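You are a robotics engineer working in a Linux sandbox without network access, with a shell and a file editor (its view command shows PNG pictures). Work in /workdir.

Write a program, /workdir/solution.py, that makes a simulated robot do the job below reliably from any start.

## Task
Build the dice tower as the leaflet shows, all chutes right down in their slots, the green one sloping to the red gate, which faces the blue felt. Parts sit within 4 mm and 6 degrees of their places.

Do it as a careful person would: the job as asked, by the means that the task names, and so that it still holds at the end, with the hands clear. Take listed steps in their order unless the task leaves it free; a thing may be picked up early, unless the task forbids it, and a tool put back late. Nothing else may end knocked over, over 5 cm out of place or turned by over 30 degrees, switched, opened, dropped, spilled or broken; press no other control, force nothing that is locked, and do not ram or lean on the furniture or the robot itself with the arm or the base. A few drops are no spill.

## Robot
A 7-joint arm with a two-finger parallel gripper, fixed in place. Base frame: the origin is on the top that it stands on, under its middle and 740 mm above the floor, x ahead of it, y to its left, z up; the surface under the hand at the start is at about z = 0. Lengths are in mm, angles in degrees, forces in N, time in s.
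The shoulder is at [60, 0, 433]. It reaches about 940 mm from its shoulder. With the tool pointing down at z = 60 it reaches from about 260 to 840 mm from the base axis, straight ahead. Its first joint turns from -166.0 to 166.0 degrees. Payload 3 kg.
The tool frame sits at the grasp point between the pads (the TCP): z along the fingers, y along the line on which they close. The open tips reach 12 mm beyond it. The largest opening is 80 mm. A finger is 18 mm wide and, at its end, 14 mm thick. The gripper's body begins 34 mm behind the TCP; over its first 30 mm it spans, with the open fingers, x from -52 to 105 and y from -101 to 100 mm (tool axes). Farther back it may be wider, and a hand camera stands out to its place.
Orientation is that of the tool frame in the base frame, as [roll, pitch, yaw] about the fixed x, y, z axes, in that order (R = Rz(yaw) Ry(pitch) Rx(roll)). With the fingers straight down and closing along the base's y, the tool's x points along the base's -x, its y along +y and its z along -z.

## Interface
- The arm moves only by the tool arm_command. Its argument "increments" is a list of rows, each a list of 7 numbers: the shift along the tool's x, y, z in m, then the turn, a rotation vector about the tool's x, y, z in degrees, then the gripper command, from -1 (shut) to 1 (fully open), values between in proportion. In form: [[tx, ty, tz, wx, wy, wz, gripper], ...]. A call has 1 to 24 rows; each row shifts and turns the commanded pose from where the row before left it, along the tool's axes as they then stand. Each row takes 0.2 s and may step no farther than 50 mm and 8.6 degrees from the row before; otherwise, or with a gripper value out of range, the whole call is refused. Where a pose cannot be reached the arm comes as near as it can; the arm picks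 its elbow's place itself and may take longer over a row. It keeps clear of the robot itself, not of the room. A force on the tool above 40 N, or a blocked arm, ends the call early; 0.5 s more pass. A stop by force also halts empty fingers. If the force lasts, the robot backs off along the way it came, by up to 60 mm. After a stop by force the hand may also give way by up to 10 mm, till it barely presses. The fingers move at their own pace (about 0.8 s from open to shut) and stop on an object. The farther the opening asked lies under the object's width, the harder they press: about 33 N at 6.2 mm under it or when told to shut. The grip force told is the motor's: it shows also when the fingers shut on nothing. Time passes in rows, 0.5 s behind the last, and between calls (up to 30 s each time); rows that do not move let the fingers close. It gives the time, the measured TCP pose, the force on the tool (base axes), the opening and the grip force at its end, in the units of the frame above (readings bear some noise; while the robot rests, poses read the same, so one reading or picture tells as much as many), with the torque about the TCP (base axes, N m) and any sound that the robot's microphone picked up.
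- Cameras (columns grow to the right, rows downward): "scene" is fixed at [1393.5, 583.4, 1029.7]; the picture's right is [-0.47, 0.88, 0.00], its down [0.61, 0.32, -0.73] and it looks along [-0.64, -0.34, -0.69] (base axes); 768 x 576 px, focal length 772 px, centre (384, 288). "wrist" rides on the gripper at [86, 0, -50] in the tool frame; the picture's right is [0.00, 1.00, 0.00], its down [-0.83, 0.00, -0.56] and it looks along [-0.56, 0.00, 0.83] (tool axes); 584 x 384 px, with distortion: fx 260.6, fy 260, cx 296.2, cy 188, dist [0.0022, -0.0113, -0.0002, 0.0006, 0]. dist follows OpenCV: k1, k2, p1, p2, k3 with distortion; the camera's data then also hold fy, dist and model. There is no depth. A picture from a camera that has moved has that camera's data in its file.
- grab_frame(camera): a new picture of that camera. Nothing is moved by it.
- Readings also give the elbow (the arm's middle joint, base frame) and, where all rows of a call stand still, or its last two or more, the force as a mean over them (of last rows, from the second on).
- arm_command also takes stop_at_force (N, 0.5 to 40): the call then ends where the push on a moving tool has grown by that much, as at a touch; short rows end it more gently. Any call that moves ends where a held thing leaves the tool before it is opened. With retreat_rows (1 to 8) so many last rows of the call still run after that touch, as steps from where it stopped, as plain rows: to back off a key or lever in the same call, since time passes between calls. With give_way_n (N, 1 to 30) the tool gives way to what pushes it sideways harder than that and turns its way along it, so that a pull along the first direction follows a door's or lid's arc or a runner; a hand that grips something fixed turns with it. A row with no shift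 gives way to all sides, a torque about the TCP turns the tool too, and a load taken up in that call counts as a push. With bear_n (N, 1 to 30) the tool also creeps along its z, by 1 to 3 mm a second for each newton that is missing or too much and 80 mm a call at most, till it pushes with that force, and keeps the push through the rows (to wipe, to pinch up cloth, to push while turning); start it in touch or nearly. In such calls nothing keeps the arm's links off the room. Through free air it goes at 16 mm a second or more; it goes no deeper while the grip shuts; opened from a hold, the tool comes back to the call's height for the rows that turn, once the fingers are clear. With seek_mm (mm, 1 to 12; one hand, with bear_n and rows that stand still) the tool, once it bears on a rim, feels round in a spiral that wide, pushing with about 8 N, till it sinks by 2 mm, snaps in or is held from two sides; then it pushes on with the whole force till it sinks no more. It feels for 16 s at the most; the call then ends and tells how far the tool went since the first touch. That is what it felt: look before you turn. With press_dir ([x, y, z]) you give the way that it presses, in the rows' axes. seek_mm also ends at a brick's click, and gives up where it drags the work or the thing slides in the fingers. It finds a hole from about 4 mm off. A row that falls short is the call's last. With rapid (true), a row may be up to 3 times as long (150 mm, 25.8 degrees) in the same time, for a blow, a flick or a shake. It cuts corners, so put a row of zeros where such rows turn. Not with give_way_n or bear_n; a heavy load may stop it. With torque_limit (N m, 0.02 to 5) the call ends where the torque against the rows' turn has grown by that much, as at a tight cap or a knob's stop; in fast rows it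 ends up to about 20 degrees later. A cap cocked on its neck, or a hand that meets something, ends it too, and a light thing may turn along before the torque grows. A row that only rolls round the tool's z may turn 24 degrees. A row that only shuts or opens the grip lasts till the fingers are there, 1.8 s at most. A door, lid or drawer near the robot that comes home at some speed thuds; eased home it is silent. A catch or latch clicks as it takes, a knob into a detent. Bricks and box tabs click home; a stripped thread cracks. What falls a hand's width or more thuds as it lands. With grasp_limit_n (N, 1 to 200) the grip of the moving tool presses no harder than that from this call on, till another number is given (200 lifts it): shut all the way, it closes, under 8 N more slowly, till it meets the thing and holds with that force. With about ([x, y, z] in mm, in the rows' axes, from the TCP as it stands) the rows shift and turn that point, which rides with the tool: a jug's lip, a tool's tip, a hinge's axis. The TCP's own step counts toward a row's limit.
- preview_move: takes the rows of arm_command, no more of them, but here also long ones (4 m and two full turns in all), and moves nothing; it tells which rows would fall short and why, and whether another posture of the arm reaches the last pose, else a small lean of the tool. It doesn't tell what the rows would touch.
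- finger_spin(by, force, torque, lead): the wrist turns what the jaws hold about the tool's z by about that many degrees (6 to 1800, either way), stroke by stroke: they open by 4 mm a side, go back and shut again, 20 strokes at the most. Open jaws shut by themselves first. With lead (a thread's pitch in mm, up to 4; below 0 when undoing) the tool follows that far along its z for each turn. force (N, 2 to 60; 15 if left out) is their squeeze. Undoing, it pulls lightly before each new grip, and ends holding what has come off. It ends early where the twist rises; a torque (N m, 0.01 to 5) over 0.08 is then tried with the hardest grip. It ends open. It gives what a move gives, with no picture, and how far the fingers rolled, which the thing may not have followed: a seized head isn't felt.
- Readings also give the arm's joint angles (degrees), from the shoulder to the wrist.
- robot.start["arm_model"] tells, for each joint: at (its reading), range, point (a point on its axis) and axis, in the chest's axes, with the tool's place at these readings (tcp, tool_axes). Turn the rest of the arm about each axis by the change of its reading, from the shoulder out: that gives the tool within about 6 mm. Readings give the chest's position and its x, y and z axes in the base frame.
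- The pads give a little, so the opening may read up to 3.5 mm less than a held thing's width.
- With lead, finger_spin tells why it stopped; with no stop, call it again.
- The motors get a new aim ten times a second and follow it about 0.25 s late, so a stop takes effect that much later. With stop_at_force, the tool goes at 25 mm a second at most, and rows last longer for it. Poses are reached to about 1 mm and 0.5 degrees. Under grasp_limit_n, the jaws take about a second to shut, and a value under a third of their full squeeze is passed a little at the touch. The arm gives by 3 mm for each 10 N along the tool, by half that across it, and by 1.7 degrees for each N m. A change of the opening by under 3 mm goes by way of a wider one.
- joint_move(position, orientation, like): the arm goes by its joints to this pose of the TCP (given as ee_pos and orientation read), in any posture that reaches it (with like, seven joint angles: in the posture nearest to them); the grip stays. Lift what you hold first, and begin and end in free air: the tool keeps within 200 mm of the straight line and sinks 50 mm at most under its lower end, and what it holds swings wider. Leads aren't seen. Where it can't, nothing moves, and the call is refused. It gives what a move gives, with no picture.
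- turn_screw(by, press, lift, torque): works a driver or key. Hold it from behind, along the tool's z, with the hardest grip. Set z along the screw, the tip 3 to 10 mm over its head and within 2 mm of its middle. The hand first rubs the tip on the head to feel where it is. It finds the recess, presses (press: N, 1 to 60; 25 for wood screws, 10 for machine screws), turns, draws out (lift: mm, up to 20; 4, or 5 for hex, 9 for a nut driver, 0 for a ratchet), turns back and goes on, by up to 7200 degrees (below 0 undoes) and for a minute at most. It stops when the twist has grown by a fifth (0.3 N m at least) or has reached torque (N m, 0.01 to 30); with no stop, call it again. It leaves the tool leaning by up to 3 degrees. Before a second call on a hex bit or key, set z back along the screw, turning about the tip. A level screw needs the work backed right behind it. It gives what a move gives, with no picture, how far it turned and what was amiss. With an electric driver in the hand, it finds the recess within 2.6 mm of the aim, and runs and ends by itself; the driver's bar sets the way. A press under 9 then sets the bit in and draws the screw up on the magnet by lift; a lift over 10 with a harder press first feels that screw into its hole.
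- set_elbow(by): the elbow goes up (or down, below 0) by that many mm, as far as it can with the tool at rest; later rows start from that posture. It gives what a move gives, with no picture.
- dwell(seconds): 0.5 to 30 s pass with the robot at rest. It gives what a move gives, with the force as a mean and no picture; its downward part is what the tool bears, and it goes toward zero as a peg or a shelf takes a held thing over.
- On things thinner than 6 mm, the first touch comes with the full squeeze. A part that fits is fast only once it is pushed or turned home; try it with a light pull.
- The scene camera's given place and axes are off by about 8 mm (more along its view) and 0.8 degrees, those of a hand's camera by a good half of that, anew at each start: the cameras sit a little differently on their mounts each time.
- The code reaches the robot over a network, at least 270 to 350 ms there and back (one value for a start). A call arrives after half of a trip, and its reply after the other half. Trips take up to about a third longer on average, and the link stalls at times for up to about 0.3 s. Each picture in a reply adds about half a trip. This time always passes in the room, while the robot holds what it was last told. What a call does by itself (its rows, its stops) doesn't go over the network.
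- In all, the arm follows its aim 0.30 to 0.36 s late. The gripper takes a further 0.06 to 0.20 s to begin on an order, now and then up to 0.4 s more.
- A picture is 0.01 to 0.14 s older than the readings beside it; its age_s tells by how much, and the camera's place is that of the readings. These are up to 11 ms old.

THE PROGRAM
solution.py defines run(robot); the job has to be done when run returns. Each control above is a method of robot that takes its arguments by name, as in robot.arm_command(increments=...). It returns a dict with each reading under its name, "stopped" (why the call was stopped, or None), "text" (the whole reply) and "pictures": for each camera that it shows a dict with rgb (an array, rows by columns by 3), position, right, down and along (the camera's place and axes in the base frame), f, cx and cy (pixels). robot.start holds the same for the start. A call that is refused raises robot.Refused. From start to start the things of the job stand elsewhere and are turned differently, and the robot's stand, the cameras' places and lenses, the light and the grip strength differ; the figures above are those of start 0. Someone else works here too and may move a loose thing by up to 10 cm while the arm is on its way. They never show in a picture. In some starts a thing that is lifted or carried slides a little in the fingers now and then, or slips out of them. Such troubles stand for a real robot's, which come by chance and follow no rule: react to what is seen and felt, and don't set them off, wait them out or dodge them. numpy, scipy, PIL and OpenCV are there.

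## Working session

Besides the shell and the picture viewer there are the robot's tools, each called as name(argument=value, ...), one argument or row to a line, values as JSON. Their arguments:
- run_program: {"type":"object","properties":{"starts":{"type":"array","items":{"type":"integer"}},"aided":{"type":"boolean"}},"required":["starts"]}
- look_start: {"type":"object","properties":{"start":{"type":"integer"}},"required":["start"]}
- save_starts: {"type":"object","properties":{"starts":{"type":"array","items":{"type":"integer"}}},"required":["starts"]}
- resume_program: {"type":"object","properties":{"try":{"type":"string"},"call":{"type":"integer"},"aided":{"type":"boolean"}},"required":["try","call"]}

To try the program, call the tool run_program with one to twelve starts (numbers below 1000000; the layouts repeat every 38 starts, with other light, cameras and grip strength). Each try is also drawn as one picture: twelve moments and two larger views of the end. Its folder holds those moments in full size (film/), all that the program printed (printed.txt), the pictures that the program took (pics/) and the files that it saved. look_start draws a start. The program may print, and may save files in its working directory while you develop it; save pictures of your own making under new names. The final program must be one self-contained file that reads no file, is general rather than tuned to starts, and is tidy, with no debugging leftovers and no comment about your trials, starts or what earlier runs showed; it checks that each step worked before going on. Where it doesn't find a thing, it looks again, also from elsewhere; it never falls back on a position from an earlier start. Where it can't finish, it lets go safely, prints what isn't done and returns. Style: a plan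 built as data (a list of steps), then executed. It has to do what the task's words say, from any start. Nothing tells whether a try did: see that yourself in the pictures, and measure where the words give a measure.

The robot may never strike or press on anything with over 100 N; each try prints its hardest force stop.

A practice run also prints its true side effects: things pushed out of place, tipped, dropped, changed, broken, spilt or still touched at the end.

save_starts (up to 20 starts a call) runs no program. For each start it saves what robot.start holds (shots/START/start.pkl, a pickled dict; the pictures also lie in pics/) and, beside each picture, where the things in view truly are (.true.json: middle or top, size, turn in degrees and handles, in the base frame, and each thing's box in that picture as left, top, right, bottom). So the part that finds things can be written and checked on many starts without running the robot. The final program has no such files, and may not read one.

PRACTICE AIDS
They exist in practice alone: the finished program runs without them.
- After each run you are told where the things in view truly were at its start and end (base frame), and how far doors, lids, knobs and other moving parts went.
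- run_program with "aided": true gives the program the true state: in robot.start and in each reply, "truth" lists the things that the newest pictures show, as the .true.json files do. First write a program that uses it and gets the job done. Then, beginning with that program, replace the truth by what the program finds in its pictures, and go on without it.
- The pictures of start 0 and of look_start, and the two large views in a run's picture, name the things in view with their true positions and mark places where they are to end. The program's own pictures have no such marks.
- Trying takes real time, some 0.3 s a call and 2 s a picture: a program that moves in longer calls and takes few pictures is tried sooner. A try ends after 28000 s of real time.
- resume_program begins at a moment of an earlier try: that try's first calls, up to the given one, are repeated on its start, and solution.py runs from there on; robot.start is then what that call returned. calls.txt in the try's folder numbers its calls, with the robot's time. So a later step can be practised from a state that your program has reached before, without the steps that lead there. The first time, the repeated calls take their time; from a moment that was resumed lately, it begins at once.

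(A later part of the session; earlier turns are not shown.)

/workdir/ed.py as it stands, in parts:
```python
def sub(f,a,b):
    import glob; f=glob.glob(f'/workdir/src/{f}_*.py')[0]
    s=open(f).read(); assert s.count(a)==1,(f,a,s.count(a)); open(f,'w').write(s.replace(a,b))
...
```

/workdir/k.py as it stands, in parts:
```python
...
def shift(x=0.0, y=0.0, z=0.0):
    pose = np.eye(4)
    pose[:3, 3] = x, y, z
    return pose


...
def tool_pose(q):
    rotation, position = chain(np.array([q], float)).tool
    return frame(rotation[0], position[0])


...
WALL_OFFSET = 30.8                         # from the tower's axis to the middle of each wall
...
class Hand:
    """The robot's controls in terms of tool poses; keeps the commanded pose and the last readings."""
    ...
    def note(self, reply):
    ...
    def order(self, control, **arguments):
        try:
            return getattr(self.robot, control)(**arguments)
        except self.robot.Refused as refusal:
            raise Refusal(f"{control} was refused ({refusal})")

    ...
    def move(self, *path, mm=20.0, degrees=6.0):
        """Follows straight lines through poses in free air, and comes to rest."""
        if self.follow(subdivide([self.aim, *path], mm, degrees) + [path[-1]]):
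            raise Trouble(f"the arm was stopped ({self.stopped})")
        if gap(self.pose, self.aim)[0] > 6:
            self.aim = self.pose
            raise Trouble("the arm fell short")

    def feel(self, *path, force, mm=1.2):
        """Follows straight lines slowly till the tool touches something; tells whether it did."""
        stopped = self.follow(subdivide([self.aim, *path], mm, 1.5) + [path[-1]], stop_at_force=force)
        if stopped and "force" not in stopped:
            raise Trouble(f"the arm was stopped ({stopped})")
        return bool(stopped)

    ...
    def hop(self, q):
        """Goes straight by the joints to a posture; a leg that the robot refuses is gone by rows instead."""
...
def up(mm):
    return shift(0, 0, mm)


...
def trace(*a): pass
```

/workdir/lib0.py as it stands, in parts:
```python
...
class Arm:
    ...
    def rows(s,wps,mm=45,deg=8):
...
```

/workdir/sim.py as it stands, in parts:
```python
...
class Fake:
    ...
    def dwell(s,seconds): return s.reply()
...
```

View /workdir/v/a.jpg

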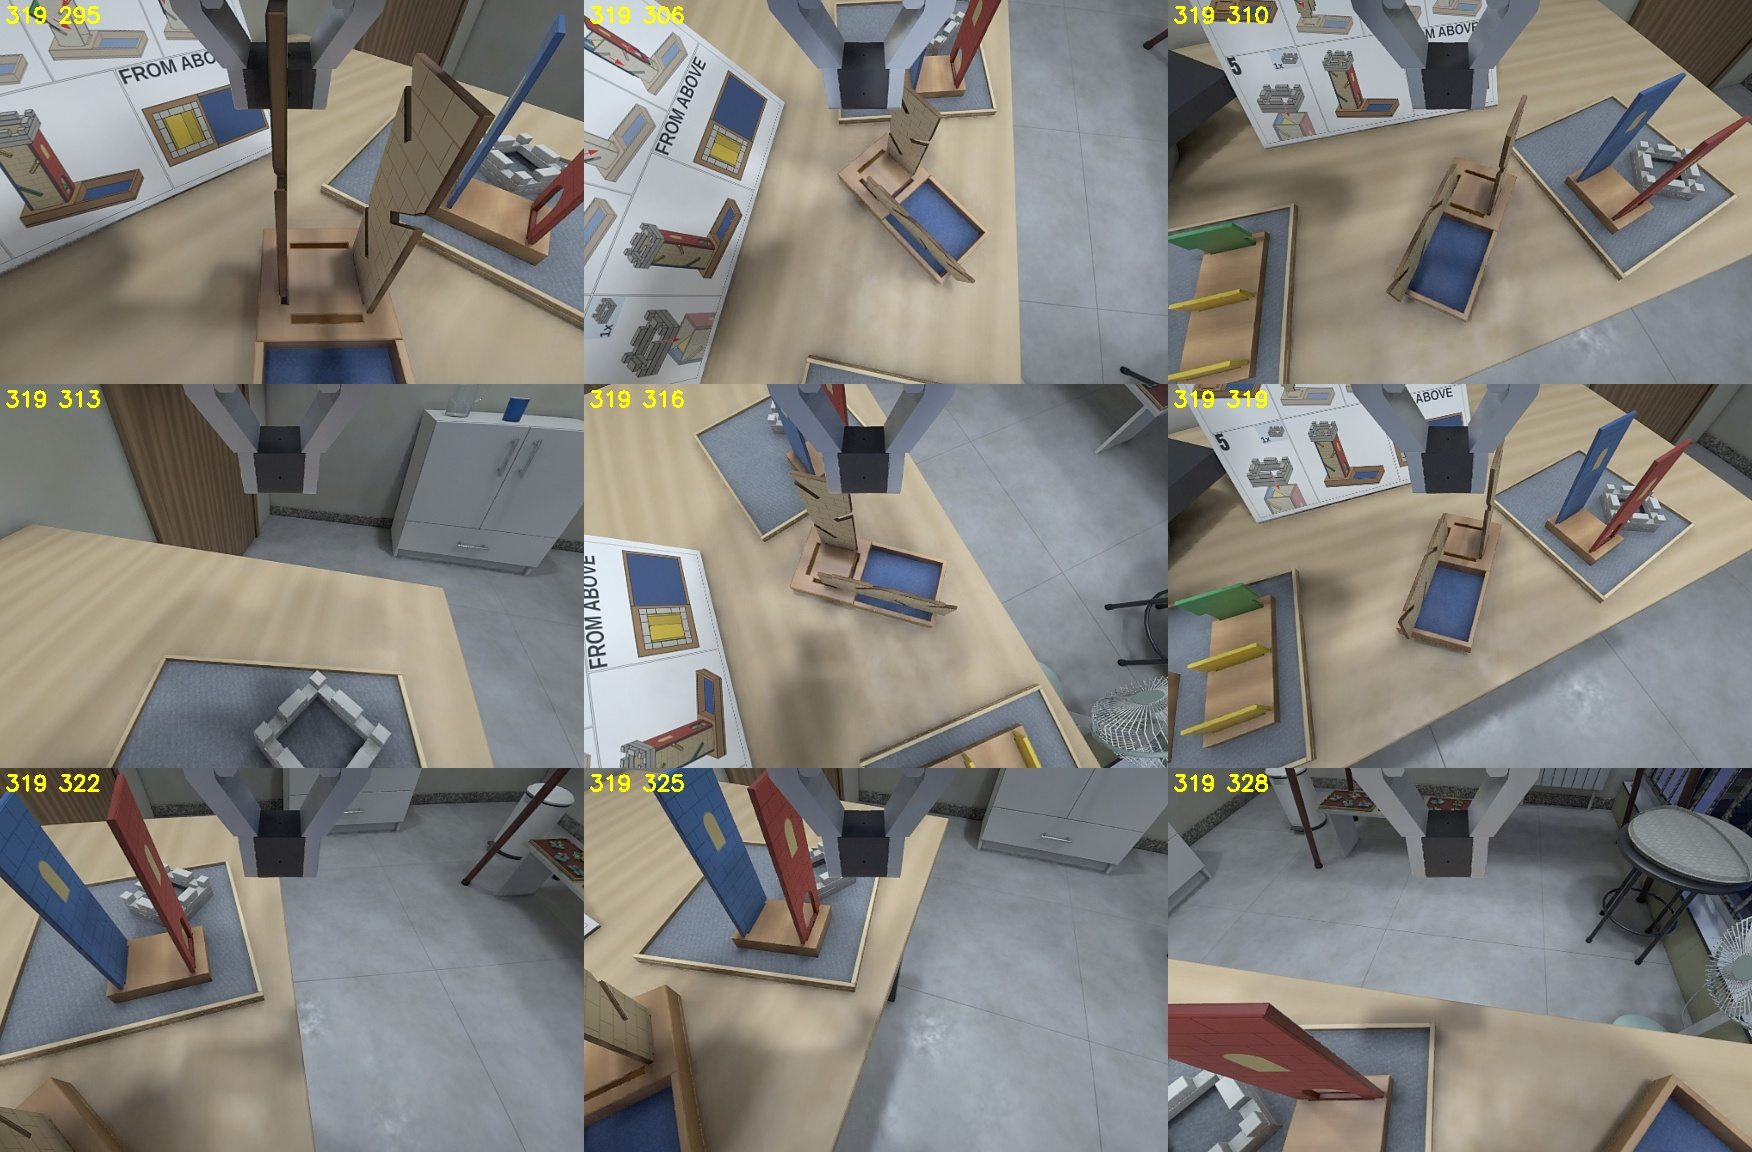

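```bash
cd /workdir && python3 dev.py >/dev/null; cat > exp_tail.py <<'EOF'

np.set_printoptions(precision=1, suppress=True, linewidth=200)
PAIRS = [([5.3,-14.5,13.7,169.3,139.1,-6.5,-161.6],[43.21,15.75,-17.24,135.8,30.51,28.51,-94.]),
([25.6,-13.5,-28.8,159.1,129.9,-2.3,-28.1],[41.51,19.02,-32.46,132.97,1.01,33.73,-74.]),
([6.3,-12.9,8.5,166.7,150.1,-7.6,-178.1],[66.09,-21.25,-39.32,168.55,43.74,-0.35,-107.48]),
([66.1,-17.3,-43.,146.,92.8,1.5,-11.9],[61.6,16.82,-29.51,135.06,6.54,39.69,-29.]),
([76.4,-23.6,-53.9,143.8,122.6,-11.5,-152.1],[71.98,-7.28,-43.3,148.49,-0.37,27.85,-27.95])]
def jm(hand, q):
    pose = tool_pose(q)
    angles = Rotation.from_matrix(pose[:3, :3]).as_euler("xyz", degrees=True)
    try:
        hand.note(hand.order("joint_move", position=pose[:3, 3].tolist(), orientation=angles.tolist(), like=list(map(float, q))))
        print('   ok ', q, '->', hand.q, hand.stopped); return True
    except Refusal as e:
        print('   REF', q, 'from', hand.q); return False
def run(robot):
    hand = Hand(robot)
    a, b = map(np.array, PAIRS[0])
    print('whole'); jm(hand, b)
    for n in (2, 4, 8):
        print('in', n)
        s = hand.q.copy()
        for i in range(1, n + 1): jm(hand, s + (b - s) * i / n)
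        print('back in', n)
        s = hand.q.copy()
        for i in range(1, n + 1): jm(hand, s + (a - s) * i / n)
EOF
cat k.py exp_tail.py > solution.py
```

```text
(no output)
```

resume_program(
  try="037_start319",
  call=84,
  aided=true,
)

```text
start 319: the program ran to its end; ended at 214 s after 29 calls; force stops 0; side effects: tower side1 is still touched; picture: runs/038_start319/film.png
truly, at the start (base frame, mm): tower base middle [557.0, 173.0, 14.0], turned -86.0 degrees; long chute middle [303.0, 17.0, 42.0], turned 41.0 degrees; short chute middle [349.0, -35.0, 29.0], turned 41.0 degrees; short chute middle [395.0, -88.0, 29.0], turned 41.0 degrees; slotted side wall middle [312.0, -160.0, 95.0], turned 41.0 degrees; slotted side wall middle [266.0, -108.0, 95.0], turned -139.0 degrees; blue end wall middle [700.0, 338.0, 95.0], turned 55.0 degrees; red gate wall middle [757.0, 298.0, 95.0], turned 55.0 degrees; tower crown middle [798.0, 396.0, 23.0], turned 14.0 degrees; tower chute tray middle [311.0, -75.0, 13.0], turned 41.0 degrees
truly, at the end (base frame, mm): tower base middle [557.0, 173.0, 14.0], turned -86.0 degrees; long chute middle [303.0, 17.0, 42.0], turned 41.0 degrees; short chute middle [349.0, -35.0, 29.0], turned 41.0 degrees; short chute middle [395.0, -88.0, 29.0], turned 41.0 degrees; slotted side wall middle [584.0, 230.0, 96.0], turned -86.0 degrees; slotted side wall middle [335.0, -9.0, 176.0], turned -140.0 degrees; blue end wall middle [700.0, 338.0, 95.0], turned 55.0 degrees; red gate wall middle [757.0, 298.0, 95.0], turned 55.0 degrees; tower crown middle [798.0, 396.0, 23.0], turned 14.0 degrees; tower chute tray middle [311.0, -75.0, 13.0], turned 41.0 degrees; dice tower leaflet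 middle [288.0, 374.0, 133.0], turned 41.0 degrees
31.9    8.    -7.2  144.5   55.9   19.5 -108.8] None
   ok  [ 43.2  15.7 -17.2 135.8  30.5  28.5 -94. ] -> [ 40.7  15.6 -14.8 135.9  29.7  28.3 -93.4] None
back in 4
   ok  [  31.9    8.1   -7.7  144.2   57.    19.6 -110.5] -> [  33.2    8.1   -9.1  144.2   56.2   19.9 -109.9] None
   ok  [  23.     0.5   -0.6  152.6   84.4   10.9 -127.5] -> [  30.1    0.6   -7.8  152.5   85.1   11.2 -128.4] None
   ok  [  14.1   -7.     6.6  161.   111.8    2.2 -144.6] -> [  13.7   -7.1    6.8  161.1  111.5    2.5 -144.5] None
   ok  [   5.3  -14.5   13.7  169.3  139.1   -6.5 -161.6] -> [   6.1  -15.2   16.4  171.4  130.3   -6.1 -149.3] None
in 8
   ok  [  10.7  -11.3   12.2  167.   117.8   -1.8 -142.4] -> [  12.1  -10.8   10.3  165.9  121.6   -2.5 -146.8] None
   ok  [  15.4   -7.5    8.   162.5  105.4    2.6 -135.5] -> [  17.9   -7.6    5.6  162.6  104.3    2.2 -134.4] None
   ok  [  20.    -3.6    3.8  158.1   92.9    6.9 -128.6] -> [  18.4   -3.6    5.4  158.1   92.4    7.  -128. ] None
   ok  [  24.7    0.3   -0.4  153.6   80.4   11.2 -121.7] -> [  18.5    0.3    5.8  153.6   80.4   11.2 -121.6] None
   ok  [  29.3    4.1   -4.6  149.2   67.9   15.5 -114.7] -> [  18.9    4.1    5.9  149.4   66.8   14.6 -113.8] None
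   ok  [  33.9    8.    -8.8  144.7   55.5   19.9 -107.8] -> [  32.5    8.    -7.3  144.7   55.4   19.7 -107.5] None
   ok  [  38.6   11.9  -13.   140.2   43.    24.2 -100.9] -> [ 34.6  11.7  -9.1 140.4  41.6  23.7 -99.9] None
   ok  [ 43.2  15.8 -17.2 135.8  30.5  28.5 -94. ] -> [ 40.9  15.4 -15.  136.2  29.8  27.8 -93.5] None
back in 8
   ok  [  36.4   11.7  -11.4  140.3   43.5   23.5 -102. ] -> [  36.4   11.6  -11.5  140.3   43.2   23.8 -101.7] None
   ok  [  32.     7.9   -7.8  144.5   57.1   19.2 -110.5] -> [  33.3    8.    -9.2  144.4   56.9   19.6 -110.2] None
   ok  [  27.5    4.2   -4.2  148.6   70.8   14.9 -119. ] -> [  31.4    4.2   -8.   148.6   71.    15.1 -119.1] None
   ok  [  23.1    0.5   -0.7  152.8   84.5   10.7 -127.5] -> [  30.4    0.5   -7.8  152.8   84.    10.5 -127.1] None
   ok  [  18.6   -3.3    2.9  156.9   98.1    6.4 -136.1] -> [  29.7   -3.3   -8.   156.9   97.     5.7 -135.4] None
   ok  [  14.2   -7.     6.5  161.   111.8    2.1 -144.6] -> [  13.5   -7.1    7.3  161.2  111.1    2.2 -143.8] None
   ok  [   9.7  -10.8   10.1  165.2  125.4   -2.2 -153.1] -> [   9.6  -10.8   10.4  165.4  124.1   -2.  -151.7] None
   ok  [   5.3  -14.5   13.7  169.3  139.1   -6.5 -161.6] -> [   6.   -15.2   16.1  171.3  131.1   -6.  -150.7] None
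```

```bash
cd /workdir && cp final_v12.py solution.py; cat runs/038*/printed.txt
```

```text
whole
   REF [ 43.2  15.8 -17.2 135.8  30.5  28.5 -94. ] from [   5.3  -14.5   13.7  169.3  139.1   -6.5 -161.6]
in 2
   ok  [  24.3    0.6   -1.8  152.6   84.8   11.  -127.8] -> [  18.5    0.7    4.   152.5   85.    11.  -128.1] None
   ok  [ 43.2  15.8 -17.2 135.8  30.5  28.5 -94. ] -> [ 40.5  15.4 -14.5 136.2  28.8  27.6 -92.6] None
back in 2
   ok  [  22.9    0.5   -0.4  152.8   84.    10.6 -127.1] -> [  31.     0.4   -8.6  152.9   83.3   10.7 -126.7] None
   ok  [   5.3  -14.5   13.7  169.3  139.1   -6.5 -161.6] -> [   5.8  -14.9   14.9  170.3  135.    -6.4 -155.8] None
in 4
   ok  [  15.2   -7.2    6.9  161.7  108.9    2.3 -140.4] -> [  14.1   -7.     7.9  161.3  110.9    2.2 -142.3] None
   ok  [  24.5    0.4   -1.2  153.1   82.8   11.1 -124.9] -> [  15.8    0.4    7.4  153.1   81.8   11.  -124. ] None
   ok  [  33.9    8.1   -9.2  144.4   56.6   19.8 -109.5] -> [  31.9    8.    -7.2  144.5   55.9   19.5 -108.8] None
   ok  [ 43.2  15.7 -17.2 135.8  30.5  28.5 -94. ] -> [ 40.7  15.6 -14.8 135.9  29.7  28.3 -93.4] None
back in 4
   ok  [  31.9    8.1   -7.7  144.2   57.    19.6 -110.5] -> [  33.2    8.1   -9.1  144.2   56.2   19.9 -109.9] None
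   ok  [  23.     0.5   -0.6  152.6   84.4   10.9 -127.5] -> [  30.1    0.6   -7.8  152.5   85.1   11.2 -128.4] None
   ok  [  14.1   -7.     6.6  161.   111.8    2.2 -144.6] -> [  13.7   -7.1    6.8  161.1  111.5    2.5 -144.5] None
   ok  [   5.3  -14.5   13.7  169.3  139.1   -6.5 -161.6] -> [   6.1  -15.2   16.4  171.4  130.3   -6.1 -149.3] None
in 8
   ok  [  10.7  -11.3   12.2  167.   117.8   -1.8 -142.4] -> [  12.1  -10.8   10.3  165.9  121.6   -2.5 -146.8] None
   ok  [  15.4   -7.5    8.   162.5  105.4    2.6 -135.5] -> [  17.9   -7.6    5.6  162.6  104.3    2.2 -134.4] None
   ok  [  20.    -3.6    3.8  158.1   92.9    6.9 -128.6] -> [  18.4   -3.6    5.4  158.1   92.4    7.  -128. ] None
   ok  [  24.7    0.3   -0.4  153.6   80.4   11.2 -121.7] -> [  18.5    0.3    5.8  153.6   80.4   11.2 -121.6] None
   ok  [  29.3    4.1   -4.6  149.2   67.9   15.5 -114.7] -> [  18.9    4.1    5.9  149.4   66.8   14.6 -113.8] None
   ok  [  33.9    8.    -8.8  144.7   55.5   19.9 -107.8] -> [  32.5    8.    -7.3  144.7   55.4   19.7 -107.5] None
   ok  [  38.6   11.9  -13.   140.2   43.    24.2 -100.9] -> [ 34.6  11.7  -9.1 140.4  41.6  23.7 -99.9] None
   ok  [ 43.2  15.8 -17.2 135.8  30.5  28.5 -94. ] -> [ 40.9  15.4 -15.  136.2  29.8  27.8 -93.5] None
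back in 8
   ok  [  36.4   11.7  -11.4  140.3   43.5   23.5 -102. ] -> [  36.4   11.6  -11.5  140.3   43.2   23.8 -101.7] None
   ok  [  32.     7.9   -7.8  144.5   57.1   19.2 -110.5] -> [  33.3    8.    -9.2  144.4   56.9   19.6 -110.2] None
   ok  [  27.5    4.2   -4.2  148.6   70.8   14.9 -119. ] -> [  31.4    4.2   -8.   148.6   71.    15.1 -119.1] None
   ok  [  23.1    0.5   -0.7  152.8   84.5   10.7 -127.5] -> [  30.4    0.5   -7.8  152.8   84.    10.5 -127.1] None
   ok  [  18.6   -3.3    2.9  156.9   98.1    6.4 -136.1] -> [  29.7   -3.3   -8.   156.9   97.     5.7 -135.4] None
   ok  [  14.2   -7.     6.5  161.   111.8    2.1 -144.6] -> [  13.5   -7.1    7.3  161.2  111.1    2.2 -143.8] None
   ok  [   9.7  -10.8   10.1  165.2  125.4   -2.2 -153.1] -> [   9.6  -10.8   10.4  165.4  124.1   -2.  -151.7] None
   ok  [   5.3  -14.5   13.7  169.3  139.1   -6.5 -161.6] -> [   6.   -15.2   16.1  171.3  131.1   -6.  -150.7] None
```

```bash
cd /workdir && cat ed.py && python3 - <<'EOF'
from ed import sub,btw
sub('f','''    def hop(self, q):
        """Goes straight by the joints to a posture; a leg that the robot refuses is gone by rows instead."""''','''    def hop(self, q, halvings=3):
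        """Goes straight by the joints to a posture; a leg that the robot refuses is gone in halves, at last by rows."""''')
sub('f','''                trace("NOTE hop by rows")
                self.move(*(tool_pose(self.q + (leg - self.q) * share) for share in np.linspace(0.1, 1, 10)))
                continue''','''                trace("NOTE hop refused", halvings)
                if halvings:
                    for half in ((self.q + leg) / 2, leg):
                        self.hop(half, halvings - 1)
                else:
                    self.move(pose)
                continue''')
sub('i','''self.things[name].pose)[0] > 10 for name in self.built)]''','''self.things[name].pose)[0] > 1.7 * WALL_OFFSET for name in self.built)]''')
EOF
grep -n "WALL_OFFSET =" src/*; sed -n '/^class Silhouette/,/^def silhouette/p' src/e_*.py; sed -n 110,150p src/h_*.py
```

```text
def sub(f,a,b):
    import glob; f=glob.glob(f'/workdir/src/{f}_*.py')[0]
    s=open(f).read(); assert s.count(a)==1,(f,a,s.count(a)); open(f,'w').write(s.replace(a,b))
def btw(f,a,b,new):
    import glob; f=glob.glob(f'/workdir/src/{f}_*.py')[0]
    s=open(f).read(); assert s.count(a)==1,(f,a,s.count(a)); i=s.index(a); j=s.index(b,i) if b else len(s); open(f,'w').write(s[:i]+new+s[j:])
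src/d_kit.py:105:WALL_OFFSET = 30.8                         # from the tower's axis to the middle of each wall
    grips = edge_grips(part, 7 + let_go if let_go else 36, 30 if is_end else 40)
    approach = [out * 25 * is_end + Z * (TAB + 38), Z * (TAB + 34), Z * (TAB + 5)]
    return Fitting(part, seats, grips, approach, 7, True, TAB + 0.3, WALL_PLAY, let_go)


def chute_fitting(part, slot, nose):
    depth = (28 - SLOTS[slot][2] * SLOTS[slot][0]) * np.sqrt(2) + SLOT_WIDTH / 2
    seats = [up(1.3) @ slot_frame(slot) @ rz(turn) @ up(-nose) for turn in (0, 180)]
    grips = edge_grips(part, 25, 20 if slot == "top" else 0)
    approach = [seats[0][:3, 2] * (nose + depth + out) for out in (50, 22, 6)]
    return Fitting(part, seats, grips, approach, 4, True, depth - 10, CHUTE_PLAY, guides=SIDE_WALLS)


def crown_fitting():
    seats = [up(WALL_HEIGHT - SKIRT) @ rz(turn) for turn in (0, 90, 180, 270)]
    grips = [from_above(up(height) @ rz(side) @ shift(0, 33.2) @ rz(turn) @ ry(tilt) @ DOWN, 11,
                        abs(tilt) / 150 + (height > 20) / 10)
             for height, tilts in ((19.5, (0, 15, -15, 30, -30)), (25.5, (15, -15, 30, -30, 42, -42)))
             for tilt in tilts for side in (0, 90, 180, 270) for turn in (0, 180)]
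    approach = [Z * (SKIRT + height) for height in (35, 20, 6)]
    return Fitting("crown", seats, grips, approach, 5, True, SKIRT - 1, CROWN_PLAY, guides=SIDE_WALLS + END_WALLS)


FITTINGS = {fitting.part: fitting for fitting in (
    wall_fitting("first side wall", 90), wall_fitting("second side wall", -90),
    chute_fitting("green chute", "low", 34), chute_fitting("first yellow chute", "middle", 14),
    chute_fitting("second yellow chute", "top", 14),
    wall_fitting("red wall", 0), wall_fitting("blue wall", 180, let_go=13), crown_fitting())}
```

```bash
cd /workdir && python3 - <<'EOF'
import cv2,numpy as np
ims=[]
for n in ('107','110','141','143','291','295'):
    im=cv2.imread(f'runs/036_start319/pics/{n}_wrist.png')[::-1,::-1]
    im=(255*(im/255.)**.55).astype(np.uint8)
    c=cv2.resize(im[100:360,245:320],None,fx=4,fy=4,interpolation=cv2.INTER_CUBIC); cv2.putText(c,n,(5,25),0,.9,(0,255,255),2); ims.append(c)
cv2.imwrite('v/a.jpg',np.hstack(ims))
EOF
sed -n 98,175p src/d_*.py
```

```text
def tee(width, foot_width, foot, height):
    w, f = width / 2, foot_width / 2
    return [(-w, height), (-w, foot), (-f, foot), (-f, 0), (f, 0), (f, foot), (w, foot), (w, height)]


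WALL_HEIGHT, TAB, SKIRT = 174.0, 20.0, 10.0
WALL_OFFSET = 30.8                         # from the tower's axis to the middle of each wall
TOWER = shift(-55, 0, 8)                   # foot of the tower in the base's frame; x points to the felt
FELT = oblong(-10.2, 99.1, -44.1, 44.1)
TRAY_FLOOR = 8.4                           # height of the felt, in the base and in the trays
SLOT_WIDTH = 5.7
# The sloping slots of a side wall: x and z of the blind end, and the side that they open to.
SLOTS = {"low": (-0.6, 50.0, -1), "middle": (6.1, 101.9, 1), "top": (-6.1, 143.0, -1)}


def slot_frame(name):
    """The blind end of a slot in its wall's frame: z up the slot, x across the wall's thickness."""
    x, z, side = SLOTS[name]
    return shift(x, 0, z) @ ry(45 * side) @ rz(90)


def slot_outline(name):
    """Corners of a slot from its lower lip to the top of its lead-in."""
    x, z, side = SLOTS[name]
    half, run = SLOT_WIDTH / 2 * np.sqrt(0.5), 28 - side * x
    return [(28 * side, z + run - 2 * half), (x + side * half, z - half), (x - side * half, z + half),
            (22 * side, z + run - 6 + 2 * half), (28 * side, z + run + 2 * half + 2)]


def side_wall_outline():
    corners = tee(56, 40, TAB, WALL_HEIGHT)
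    return (corners[:1] + slot_outline("top")[::-1] + slot_outline("low")[::-1] + corners[1:7]
            + slot_outline("middle") + corners[7:])


def base_shape():
    cx, w = TOWER[0, 3], 3.15
    slots = [oblong(cx - 20.5, cx + 20.5, s * WALL_OFFSET - w, s * WALL_OFFSET + w) for s in (-1, 1)]
    slots += [oblong(cx + s * WALL_OFFSET - w, cx + s * WALL_OFFSET + w, -25.5, 25.5) for s in (-1, 1)]
    return Shape(slab(oblong(-104.7, 104.7, -49.7, 49.7), 0, 27.5, FELT, *slots), slab(FELT, 0, TRAY_FLOOR, drawn=()), step=4)


def crown_shape():
    spans = ((-38.7, -27.6), (-12.8, 12.8), (27.6, 38.7))
    outline = oblong(-38.7, 38.7, -38.7, 38.7)
    merlons = [slab(oblong(*sx, *sy), 20, 29.8, drawn=("high", "rib"))
               for sx, sy in itertools.product(spans, spans) if not sx == sy == spans[1]]
    return Shape(slab(outline, SKIRT, 19.8, oblong(-27.6, 27.6, -27.6, 27.6), drawn=("low", "rib")),
                 slab(outline, 0, SKIRT, oblong(-34, 34, -34, 34), drawn=("low", "rib")), *merlons, step=4)


GATE = [(-17, 20.5), (17, 20.5)] + [(17 * np.cos(a), 46 + 17 * np.sin(a)) for a in np.linspace(0, np.pi, 9)]
SIDE_WALL = Shape(plate(side_wall_outline()))
RED_WALL = Shape(plate(tee(66, 50, TAB, WALL_HEIGHT), GATE))
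BLUE_WALL = Shape(plate(tee(66, 50, TAB, WALL_HEIGHT)))
LONG_CHUTE = Shape(plate(tee(74, 55, 34, 68)), step=2)
SHORT_CHUTE = Shape(plate(tee(74, 55, 14, 41)), step=2)
BASE = base_shape()
CROWN = crown_shape()
TRAY = (slab(oblong(-125, 125, -130, 130), 0, 13.3, oblong(-120, 120, -125, 125)),
        slab(oblong(-120, 120, -125, 125), 0, TRAY_FLOOR, drawn=()))
CHUTE_TRAY = Shape(*TRAY, slab(oblong(17.5, 92.5, -80, 90), 8, 20), slab(oblong(-85, -25, -80, 20), 8, 26), step=8)
WALL_TRAY = Shape(*TRAY, slab(oblong(-90, -20, -80, 20), 8, 26), step=8)
BOARD = shift(0, -97.2, 0) @ rx(-29.7)      # the leaflet's sheet in the leaflet's frame
LEAFLET = Shape(([oblong(-210.5, 210.5, 0, 307)], BOARD @ rx(90), -3, 0, ("high",)), step=12)
```

View /workdir/v/a.jpg

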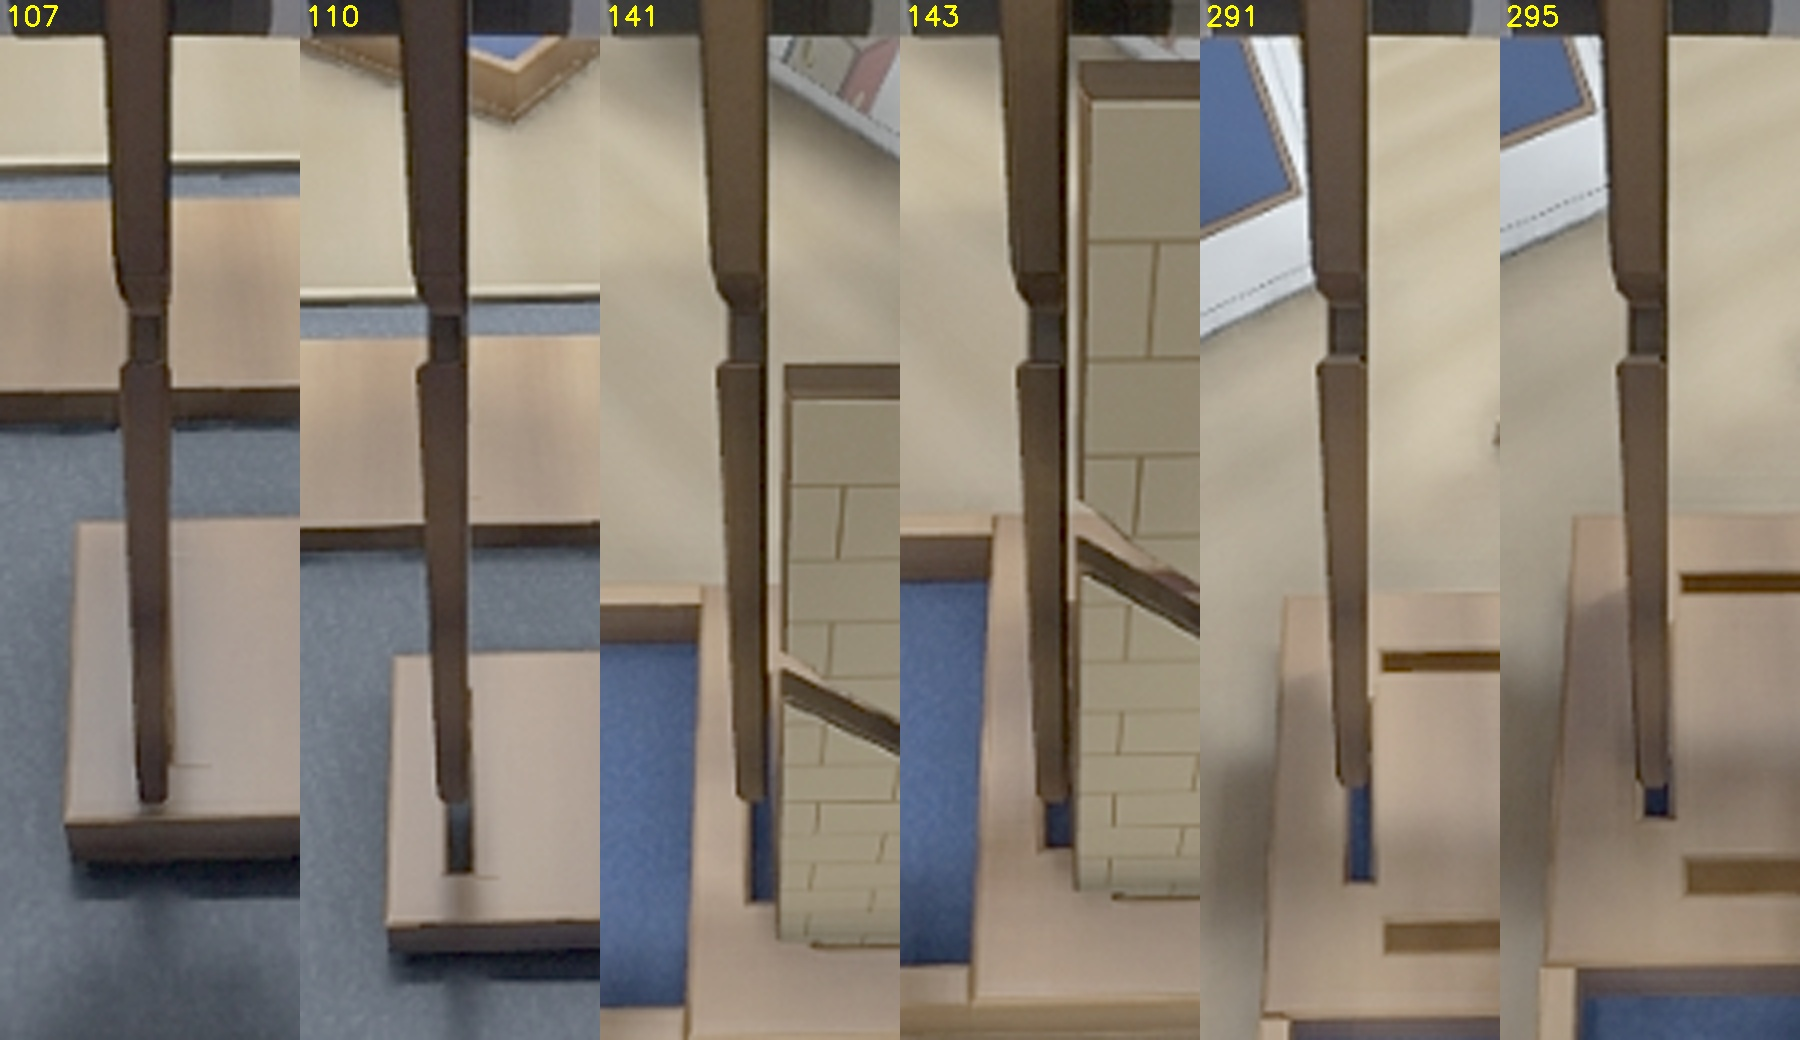

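```bash
cd /workdir && python3 dev.py >/dev/null; cat > exp_tail.py <<'EOF'

np.set_printoptions(precision=1, suppress=True, linewidth=200)
def show(robot, tag):
    r = robot.dwell(seconds=0.5); print(tag, r['ee_pos'], r['orientation'], r['ft_force'], r['wrist_torque'], r['joint angles'])
    r = robot.grab_frame(camera='wrist'); T = r['truth']; T = T['things'] if isinstance(T, dict) else T
    print([(t['name'], t['centre'], t['tilt'], t['yaw']) for t in T if 'side' in t['name']])
def run(robot):
    r = robot.start; print(r['text'][:600])
    robot.start = robot.dwell(seconds=0.5)
    hand = Hand(robot); show(robot, 'at 108')
    for force in (4, 4, 7):
        hand.move(up(4) @ hand.aim)
        print(hand.feel(up(-40) @ hand.aim, force=force), hand.stopped); show(robot, force)
EOF
cat k.py exp_tail.py > solution.py
```

```text
(no output)
```

resume_program(
  try="036_start319",
  call=108,
  aided=true,
)

```text
start 319: the program ran to its end; ended at 263 s after 15 calls; force stops 0; side effects: tower side1 is still touched; picture: runs/039_start319/film.png
truly, at the start (base frame, mm): tower base middle [557.0, 173.0, 14.0], turned -86.0 degrees; long chute middle [303.0, 17.0, 42.0], turned 41.0 degrees; short chute middle [349.0, -35.0, 29.0], turned 41.0 degrees; short chute middle [395.0, -88.0, 29.0], turned 41.0 degrees; slotted side wall middle [312.0, -160.0, 95.0], turned 41.0 degrees; slotted side wall middle [266.0, -108.0, 95.0], turned -139.0 degrees; blue end wall middle [700.0, 338.0, 95.0], turned 55.0 degrees; red gate wall middle [757.0, 298.0, 95.0], turned 55.0 degrees; tower crown middle [798.0, 396.0, 23.0], turned 14.0 degrees; tower chute tray middle [311.0, -75.0, 13.0], turned 41.0 degrees
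truly, at the end (base frame, mm): tower base middle [557.0, 173.0, 14.0], turned -86.0 degrees; long chute middle [304.0, 17.0, 42.0], turned 40.0 degrees; short chute middle [350.0, -37.0, 29.0], turned 40.0 degrees; short chute middle [395.0, -90.0, 29.0], turned 40.0 degrees; slotted side wall middle [584.0, 230.0, 96.0], turned -86.0 degrees; slotted side wall middle [554.0, 207.0, 108.0], turned 4.0 degrees; blue end wall middle [700.0, 338.0, 95.0], turned 55.0 degrees; red gate wall middle [757.0, 298.0, 95.0], turned 55.0 degrees; tower crown middle [798.0, 396.0, 23.0], turned 14.0 degrees; tower wall tray middle [735.0, 380.0, 13.0], turned 55.0 degrees; dice tower leaflet middle [288.0, 374.0, 133.0], turned 41.0 degrees; tower chute tray middle [311.0, -76.0, 13.0], turned 40.0 degrees
time: 239.6
ee_pos: [555.8, 196.4, 179.6]
orientation: [-180.0, 10.0, 3.2]
ft_force: [0.2, 0.8, 0.8]
wrist_torque: [-0.01, -0.02, 0.01]
grip_width: 4.7
gripper_force: 22.7
joint angles: [48.8, 28.7, -27.6, 122.3, 23.8, 44.0, -179.0]
elbow: [233.5, 138.6, 672.9]
joints allow a turn about the tool's z of: [320.0, -80.0]
chest position: [0.1, -0.0, 432.8]
chest axes: [[1.0, 0.0, 0.0], [0.0, 1.0, 0.0], [0.0, 0.0, 1.0]]
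stopped in row 7: the force on the tool changed by as much as was asked; the commanded pose now lies on the row's line, as far along as the tool got
at 108 [555.8, 196.3, 179.6] [-180.0, 10.0, 3.1] [-0.6, 0.1, 0.4] [0.02, -0.02, -0.01] [48.9, 28.8, -27.6, 122.3, 23.8, 44.0, -178.9]
[('slotted side wall', [584.0, 230.0, 96.0], 0, -86.0), ('slotted side wall', [555.0, 196.0, 115.0], 0, 3.0)]
True stopped in row 20: the force on the tool changed by as much as was asked; the commanded pose now lies on the row's line, as far along as the tool got
4 [555.5, 196.3, 163.5] [-179.9, 9.9, 3.2] [0.5, -0.2, 0.0] [-0.01, 0.01, 0.0] [47.5, 30.6, -25.9, 122.1, 24.8, 42.2, -179.7]
[('slotted side wall', [584.0, 230.0, 96.0], 0, -86.0), ('slotted side wall', [554.0, 215.0, 109.0], 12, 4.0)]
True stopped in row 7: the force on the tool changed by as much as was asked; the commanded pose now lies on the row's line, as far along as the tool got
4 [555.3, 195.8, 164.5] [-179.9, 10.2, 3.2] [-0.3, -0.1, 0.2] [0.01, -0.02, -0.01] [47.1, 30.5, -25.6, 122.0, 24.5, 42.6, -179.6]
[('slotted side wall', [584.0, 230.0, 96.0], 0, -86.0), ('slotted side wall', [554.0, 211.0, 109.0], 9, 4.0)]
True stopped in row 10: the force on the tool changed by as much as was asked; the commanded pose now lies on the row's line, as far along as the tool got
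7 [555.3, 196.0, 163.4] [-179.7, 9.9, 3.2] [-0.6, -0.1, 1.2] [0.02, 0.0, 0.01] [46.6, 30.4, -25.1, 122.2, 24.6, 42.0, -179.6]
[('slotted side wall', [584.0, 230.0, 96.0], 0, -86.0), ('slotted side wall', [554.0, 207.0, 108.0], 6, 4.0)]
```

```bash
cd /workdir && cp final_v12.py solution.py; cat runs/039*/printed.txt
```

```text
time: 239.6
ee_pos: [555.8, 196.4, 179.6]
orientation: [-180.0, 10.0, 3.2]
ft_force: [0.2, 0.8, 0.8]
wrist_torque: [-0.01, -0.02, 0.01]
grip_width: 4.7
gripper_force: 22.7
joint angles: [48.8, 28.7, -27.6, 122.3, 23.8, 44.0, -179.0]
elbow: [233.5, 138.6, 672.9]
joints allow a turn about the tool's z of: [320.0, -80.0]
chest position: [0.1, -0.0, 432.8]
chest axes: [[1.0, 0.0, 0.0], [0.0, 1.0, 0.0], [0.0, 0.0, 1.0]]
stopped in row 7: the force on the tool changed by as much as was asked; the commanded pose now lies on the row's line, as far along as the tool got
at 108 [555.8, 196.3, 179.6] [-180.0, 10.0, 3.1] [-0.6, 0.1, 0.4] [0.02, -0.02, -0.01] [48.9, 28.8, -27.6, 122.3, 23.8, 44.0, -178.9]
[('slotted side wall', [584.0, 230.0, 96.0], 0, -86.0), ('slotted side wall', [555.0, 196.0, 115.0], 0, 3.0)]
True stopped in row 20: the force on the tool changed by as much as was asked; the commanded pose now lies on the row's line, as far along as the tool got
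4 [555.5, 196.3, 163.5] [-179.9, 9.9, 3.2] [0.5, -0.2, 0.0] [-0.01, 0.01, 0.0] [47.5, 30.6, -25.9, 122.1, 24.8, 42.2, -179.7]
[('slotted side wall', [584.0, 230.0, 96.0], 0, -86.0), ('slotted side wall', [554.0, 215.0, 109.0], 12, 4.0)]
True stopped in row 7: the force on the tool changed by as much as was asked; the commanded pose now lies on the row's line, as far along as the tool got
4 [555.3, 195.8, 164.5] [-179.9, 10.2, 3.2] [-0.3, -0.1, 0.2] [0.01, -0.02, -0.01] [47.1, 30.5, -25.6, 122.0, 24.5, 42.6, -179.6]
[('slotted side wall', [584.0, 230.0, 96.0], 0, -86.0), ('slotted side wall', [554.0, 211.0, 109.0], 9, 4.0)]
True stopped in row 10: the force on the tool changed by as much as was asked; the commanded pose now lies on the row's line, as far along as the tool got
7 [555.3, 196.0, 163.4] [-179.7, 9.9, 3.2] [-0.6, -0.1, 1.2] [0.02, 0.0, 0.01] [46.6, 30.4, -25.1, 122.2, 24.6, 42.0, -179.6]
[('slotted side wall', [584.0, 230.0, 96.0], 0, -86.0), ('slotted side wall', [554.0, 207.0, 108.0], 6, 4.0)]
```

```bash
cd /workdir && sed -i "s/hand = Hand(robot); show/hand = Hand(robot); hand.jaws = -1.; show/" exp_tail.py && cat >> exp_tail.py <<'EOF'
    at = hand.aim
    for dx, dy in ((0,-1),(0,1),(0,2),(-4,0),(4,0)):
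        hand.move(up(184-hand.aim[2,3]) @ hand.aim, shift(dx,dy,184-at[2,3]) @ at)
        print(hand.feel(up(-40) @ hand.aim, force=4), hand.stopped); show(robot, (dx,dy))
EOF
cat k.py exp_tail.py > solution.py
```

```text
(no output)
```

resume_program(
  try="036_start319",
  call=108,
  aided=true,
)

```text
start 319: the program ran to its end; ended at 288 s after 35 calls; force stops 0; side effects: tower side1 is still touched; picture: runs/040_start319/film.png
truly, at the start (base frame, mm): tower base middle [557.0, 173.0, 14.0], turned -86.0 degrees; long chute middle [303.0, 17.0, 42.0], turned 41.0 degrees; short chute middle [349.0, -35.0, 29.0], turned 41.0 degrees; short chute middle [395.0, -88.0, 29.0], turned 41.0 degrees; slotted side wall middle [312.0, -160.0, 95.0], turned 41.0 degrees; slotted side wall middle [266.0, -108.0, 95.0], turned -139.0 degrees; blue end wall middle [700.0, 338.0, 95.0], turned 55.0 degrees; red gate wall middle [757.0, 298.0, 95.0], turned 55.0 degrees; tower crown middle [798.0, 396.0, 23.0], turned 14.0 degrees; tower chute tray middle [311.0, -75.0, 13.0], turned 41.0 degrees
truly, at the end (base frame, mm): tower base middle [557.0, 173.0, 14.0], turned -86.0 degrees; long chute middle [304.0, 17.0, 42.0], turned 40.0 degrees; short chute middle [350.0, -37.0, 29.0], turned 40.0 degrees; short chute middle [395.0, -90.0, 29.0], turned 40.0 degrees; slotted side wall middle [584.0, 230.0, 96.0], turned -86.0 degrees; slotted side wall middle [558.0, 196.0, 115.0], turned 3.0 degrees; blue end wall middle [700.0, 338.0, 95.0], turned 55.0 degrees; red gate wall middle [757.0, 298.0, 95.0], turned 55.0 degrees; tower crown middle [798.0, 396.0, 23.0], turned 14.0 degrees; tower wall tray middle [735.0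, 380.0, 13.0], turned 55.0 degrees; dice tower leaflet middle [288.0, 374.0, 133.0], turned 41.0 degrees; tower chute tray middle [311.0, -76.0, 13.0], turned 40.0 degrees
4, 23.8, 43.5, -179.1]
[('slotted side wall', [584.0, 230.0, 96.0], 0, -86.0), ('slotted side wall', [555.0, 197.0, 114.0], 1, 3.0)]
True stopped in row 6: the force on the tool changed by as much as was asked; the commanded pose now lies on the row's line, as far along as the tool got
7 [555.4, 195.7, 179.8] [180.0, 10.0, 3.1] [-0.1, -0.2, 0.4] [0.01, 0.02, 0.02] [48.1, 28.5, -26.8, 122.5, 23.2, 43.8, -178.6]
[('slotted side wall', [584.0, 230.0, 96.0], 0, -86.0), ('slotted side wall', [555.0, 196.0, 115.0], 0, 3.0)]
True stopped in row 7: the force on the tool changed by as much as was asked; the commanded pose now lies on the row's line, as far along as the tool got
(0, -1) [555.4, 194.6, 179.9] [180.0, 9.9, 3.1] [0.3, -0.2, 0.0] [0.0, 0.02, 0.0] [47.8, 28.4, -26.6, 122.6, 23.0, 43.7, -178.6]
[('slotted side wall', [584.0, 230.0, 96.0], 0, -86.0), ('slotted side wall', [555.0, 194.0, 115.0], 0, 3.0)]
True stopped in row 8: the force on the tool changed by as much as was asked; the commanded pose now lies on the row's line, as far along as the tool got
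(0, 1) [554.7, 197.2, 177.9] [-179.9, 10.0, 3.2] [-0.6, -0.2, 0.0] [0.04, 0.01, 0.02] [47.5, 28.6, -26.1, 122.5, 23.0, 43.5, -178.4]
[('slotted side wall', [584.0, 230.0, 96.0], 0, -86.0), ('slotted side wall', [554.0, 197.0, 114.0], 0, 3.0)]
True stopped in row 8: the force on the tool changed by as much as was asked; the commanded pose now lies on the row's line, as far along as the tool got
(0, 2) [554.8, 197.7, 178.1] [-180.0, 10.0, 3.2] [-1.5, 0.9, 0.3] [0.02, 0.03, 0.05] [47.2, 28.5, -25.7, 122.4, 22.6, 43.5, -178.1]
[('slotted side wall', [584.0, 230.0, 96.0], 0, -86.0), ('slotted side wall', [554.0, 198.0, 114.0], 0, 3.0)]
True stopped in row 8: the force on the tool changed by as much as was asked; the commanded pose now lies on the row's line, as far along as the tool got
(-4, 0) [551.0, 196.6, 178.1] [-179.9, 9.9, 3.2] [0.4, 0.7, 0.5] [0.09, 0.03, 0.0] [47.0, 27.9, -25.4, 123.4, 22.4, 42.9, -178.0]
[('slotted side wall', [584.0, 230.0, 96.0], 0, -86.0), ('slotted side wall', [551.0, 197.0, 114.0], 0, 3.0)]
True stopped in row 5: the force on the tool changed by as much as was asked; the commanded pose now lies on the row's line, as far along as the tool got
(4, 0) [558.9, 195.8, 179.8] [-180.0, 9.9, 3.1] [1.5, 0.2, -0.1] [0.03, 0.01, -0.01] [46.2, 28.5, -25.1, 121.9, 22.0, 43.8, -177.9]
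[('slotted side wall', [584.0, 230.0, 96.0], 0, -86.0), ('slotted side wall', [558.0, 196.0, 115.0], 0, 3.0)]
```

```bash
cd /workdir && cp final_v12.py solution.py; tail -n +13 runs/040*/printed.txt | cut -c1-170
```

```text
stopped in row 7: the force on the tool changed by as much as was asked; the commanded pose now lies on the row's line, as far along as the tool got
at 108 [555.8, 196.3, 179.6] [-180.0, 10.0, 3.1] [-0.6, 0.1, 0.4] [0.02, -0.02, -0.01] [48.9, 28.8, -27.6, 122.3, 23.8, 44.0, -178.9]
[('slotted side wall', [584.0, 230.0, 96.0], 0, -86.0), ('slotted side wall', [555.0, 196.0, 115.0], 0, 3.0)]
True stopped in row 5: the force on the tool changed by as much as was asked; the commanded pose now lies on the row's line, as far along as the tool got
4 [555.1, 196.4, 180.0] [-180.0, 9.9, 3.1] [-0.8, 0.4, 0.0] [0.0, -0.02, 0.02] [48.7, 28.6, -27.4, 122.5, 23.6, 43.8, -178.8]
[('slotted side wall', [584.0, 230.0, 96.0], 0, -86.0), ('slotted side wall', [555.0, 196.0, 115.0], 0, 3.0)]
True stopped in row 8: the force on the tool changed by as much as was asked; the commanded pose now lies on the row's line, as far along as the tool got
4 [555.6, 196.0, 177.9] [-179.8, 9.9, 3.2] [-0.1, 0.4, -0.1] [0.09, -0.05, -0.01] [48.1, 28.7, -26.9, 122.4, 23.8, 43.5, -179.1]
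[('slotted side wall', [584.0, 230.0, 96.0], 0, -86.0), ('slotted side wall', [555.0, 197.0, 114.0], 1, 3.0)]
True stopped in row 6: the force on the tool changed by as much as was asked; the commanded pose now lies on the row's line, as far along as the tool got
7 [555.4, 195.7, 179.8] [180.0, 10.0, 3.1] [-0.1, -0.2, 0.4] [0.01, 0.02, 0.02] [48.1, 28.5, -26.8, 122.5, 23.2, 43.8, -178.6]
[('slotted side wall', [584.0, 230.0, 96.0], 0, -86.0), ('slotted side wall', [555.0, 196.0, 115.0], 0, 3.0)]
True stopped in row 7: the force on the tool changed by as much as was asked; the commanded pose now lies on the row's line, as far along as the tool got
(0, -1) [555.4, 194.6, 179.9] [180.0, 9.9, 3.1] [0.3, -0.2, 0.0] [0.0, 0.02, 0.0] [47.8, 28.4, -26.6, 122.6, 23.0, 43.7, -178.6]
[('slotted side wall', [584.0, 230.0, 96.0], 0, -86.0), ('slotted side wall', [555.0, 194.0, 115.0], 0, 3.0)]
True stopped in row 8: the force on the tool changed by as much as was asked; the commanded pose now lies on the row's line, as far along as the tool got
(0, 1) [554.7, 197.2, 177.9] [-179.9, 10.0, 3.2] [-0.6, -0.2, 0.0] [0.04, 0.01, 0.02] [47.5, 28.6, -26.1, 122.5, 23.0, 43.5, -178.4]
[('slotted side wall', [584.0, 230.0, 96.0], 0, -86.0), ('slotted side wall', [554.0, 197.0, 114.0], 0, 3.0)]
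True stopped in row 8: the force on the tool changed by as much as was asked; the commanded pose now lies on the row's line, as far along as the tool got
(0, 2) [554.8, 197.7, 178.1] [-180.0, 10.0, 3.2] [-1.5, 0.9, 0.3] [0.02, 0.03, 0.05] [47.2, 28.5, -25.7, 122.4, 22.6, 43.5, -178.1]
[('slotted side wall', [584.0, 230.0, 96.0], 0, -86.0), ('slotted side wall', [554.0, 198.0, 114.0], 0, 3.0)]
True stopped in row 8: the force on the tool changed by as much as was asked; the commanded pose now lies on the row's line, as far along as the tool got
(-4, 0) [551.0, 196.6, 178.1] [-179.9, 9.9, 3.2] [0.4, 0.7, 0.5] [0.09, 0.03, 0.0] [47.0, 27.9, -25.4, 123.4, 22.4, 42.9, -178.0]
[('slotted side wall', [584.0, 230.0, 96.0], 0, -86.0), ('slotted side wall', [551.0, 197.0, 114.0], 0, 3.0)]
True stopped in row 5: the force on the tool changed by as much as was asked; the commanded pose now lies on the row's line, as far along as the tool got
(4, 0) [558.9, 195.8, 179.8] [-180.0, 9.9, 3.1] [1.5, 0.2, -0.1] [0.03, 0.01, -0.01] [46.2, 28.5, -25.1, 121.9, 22.0, 43.8, -177.9]
[('slotted side wall', [584.0, 230.0, 96.0], 0, -86.0), ('slotted side wall', [558.0, 196.0, 115.0], 0, 3.0)]
```

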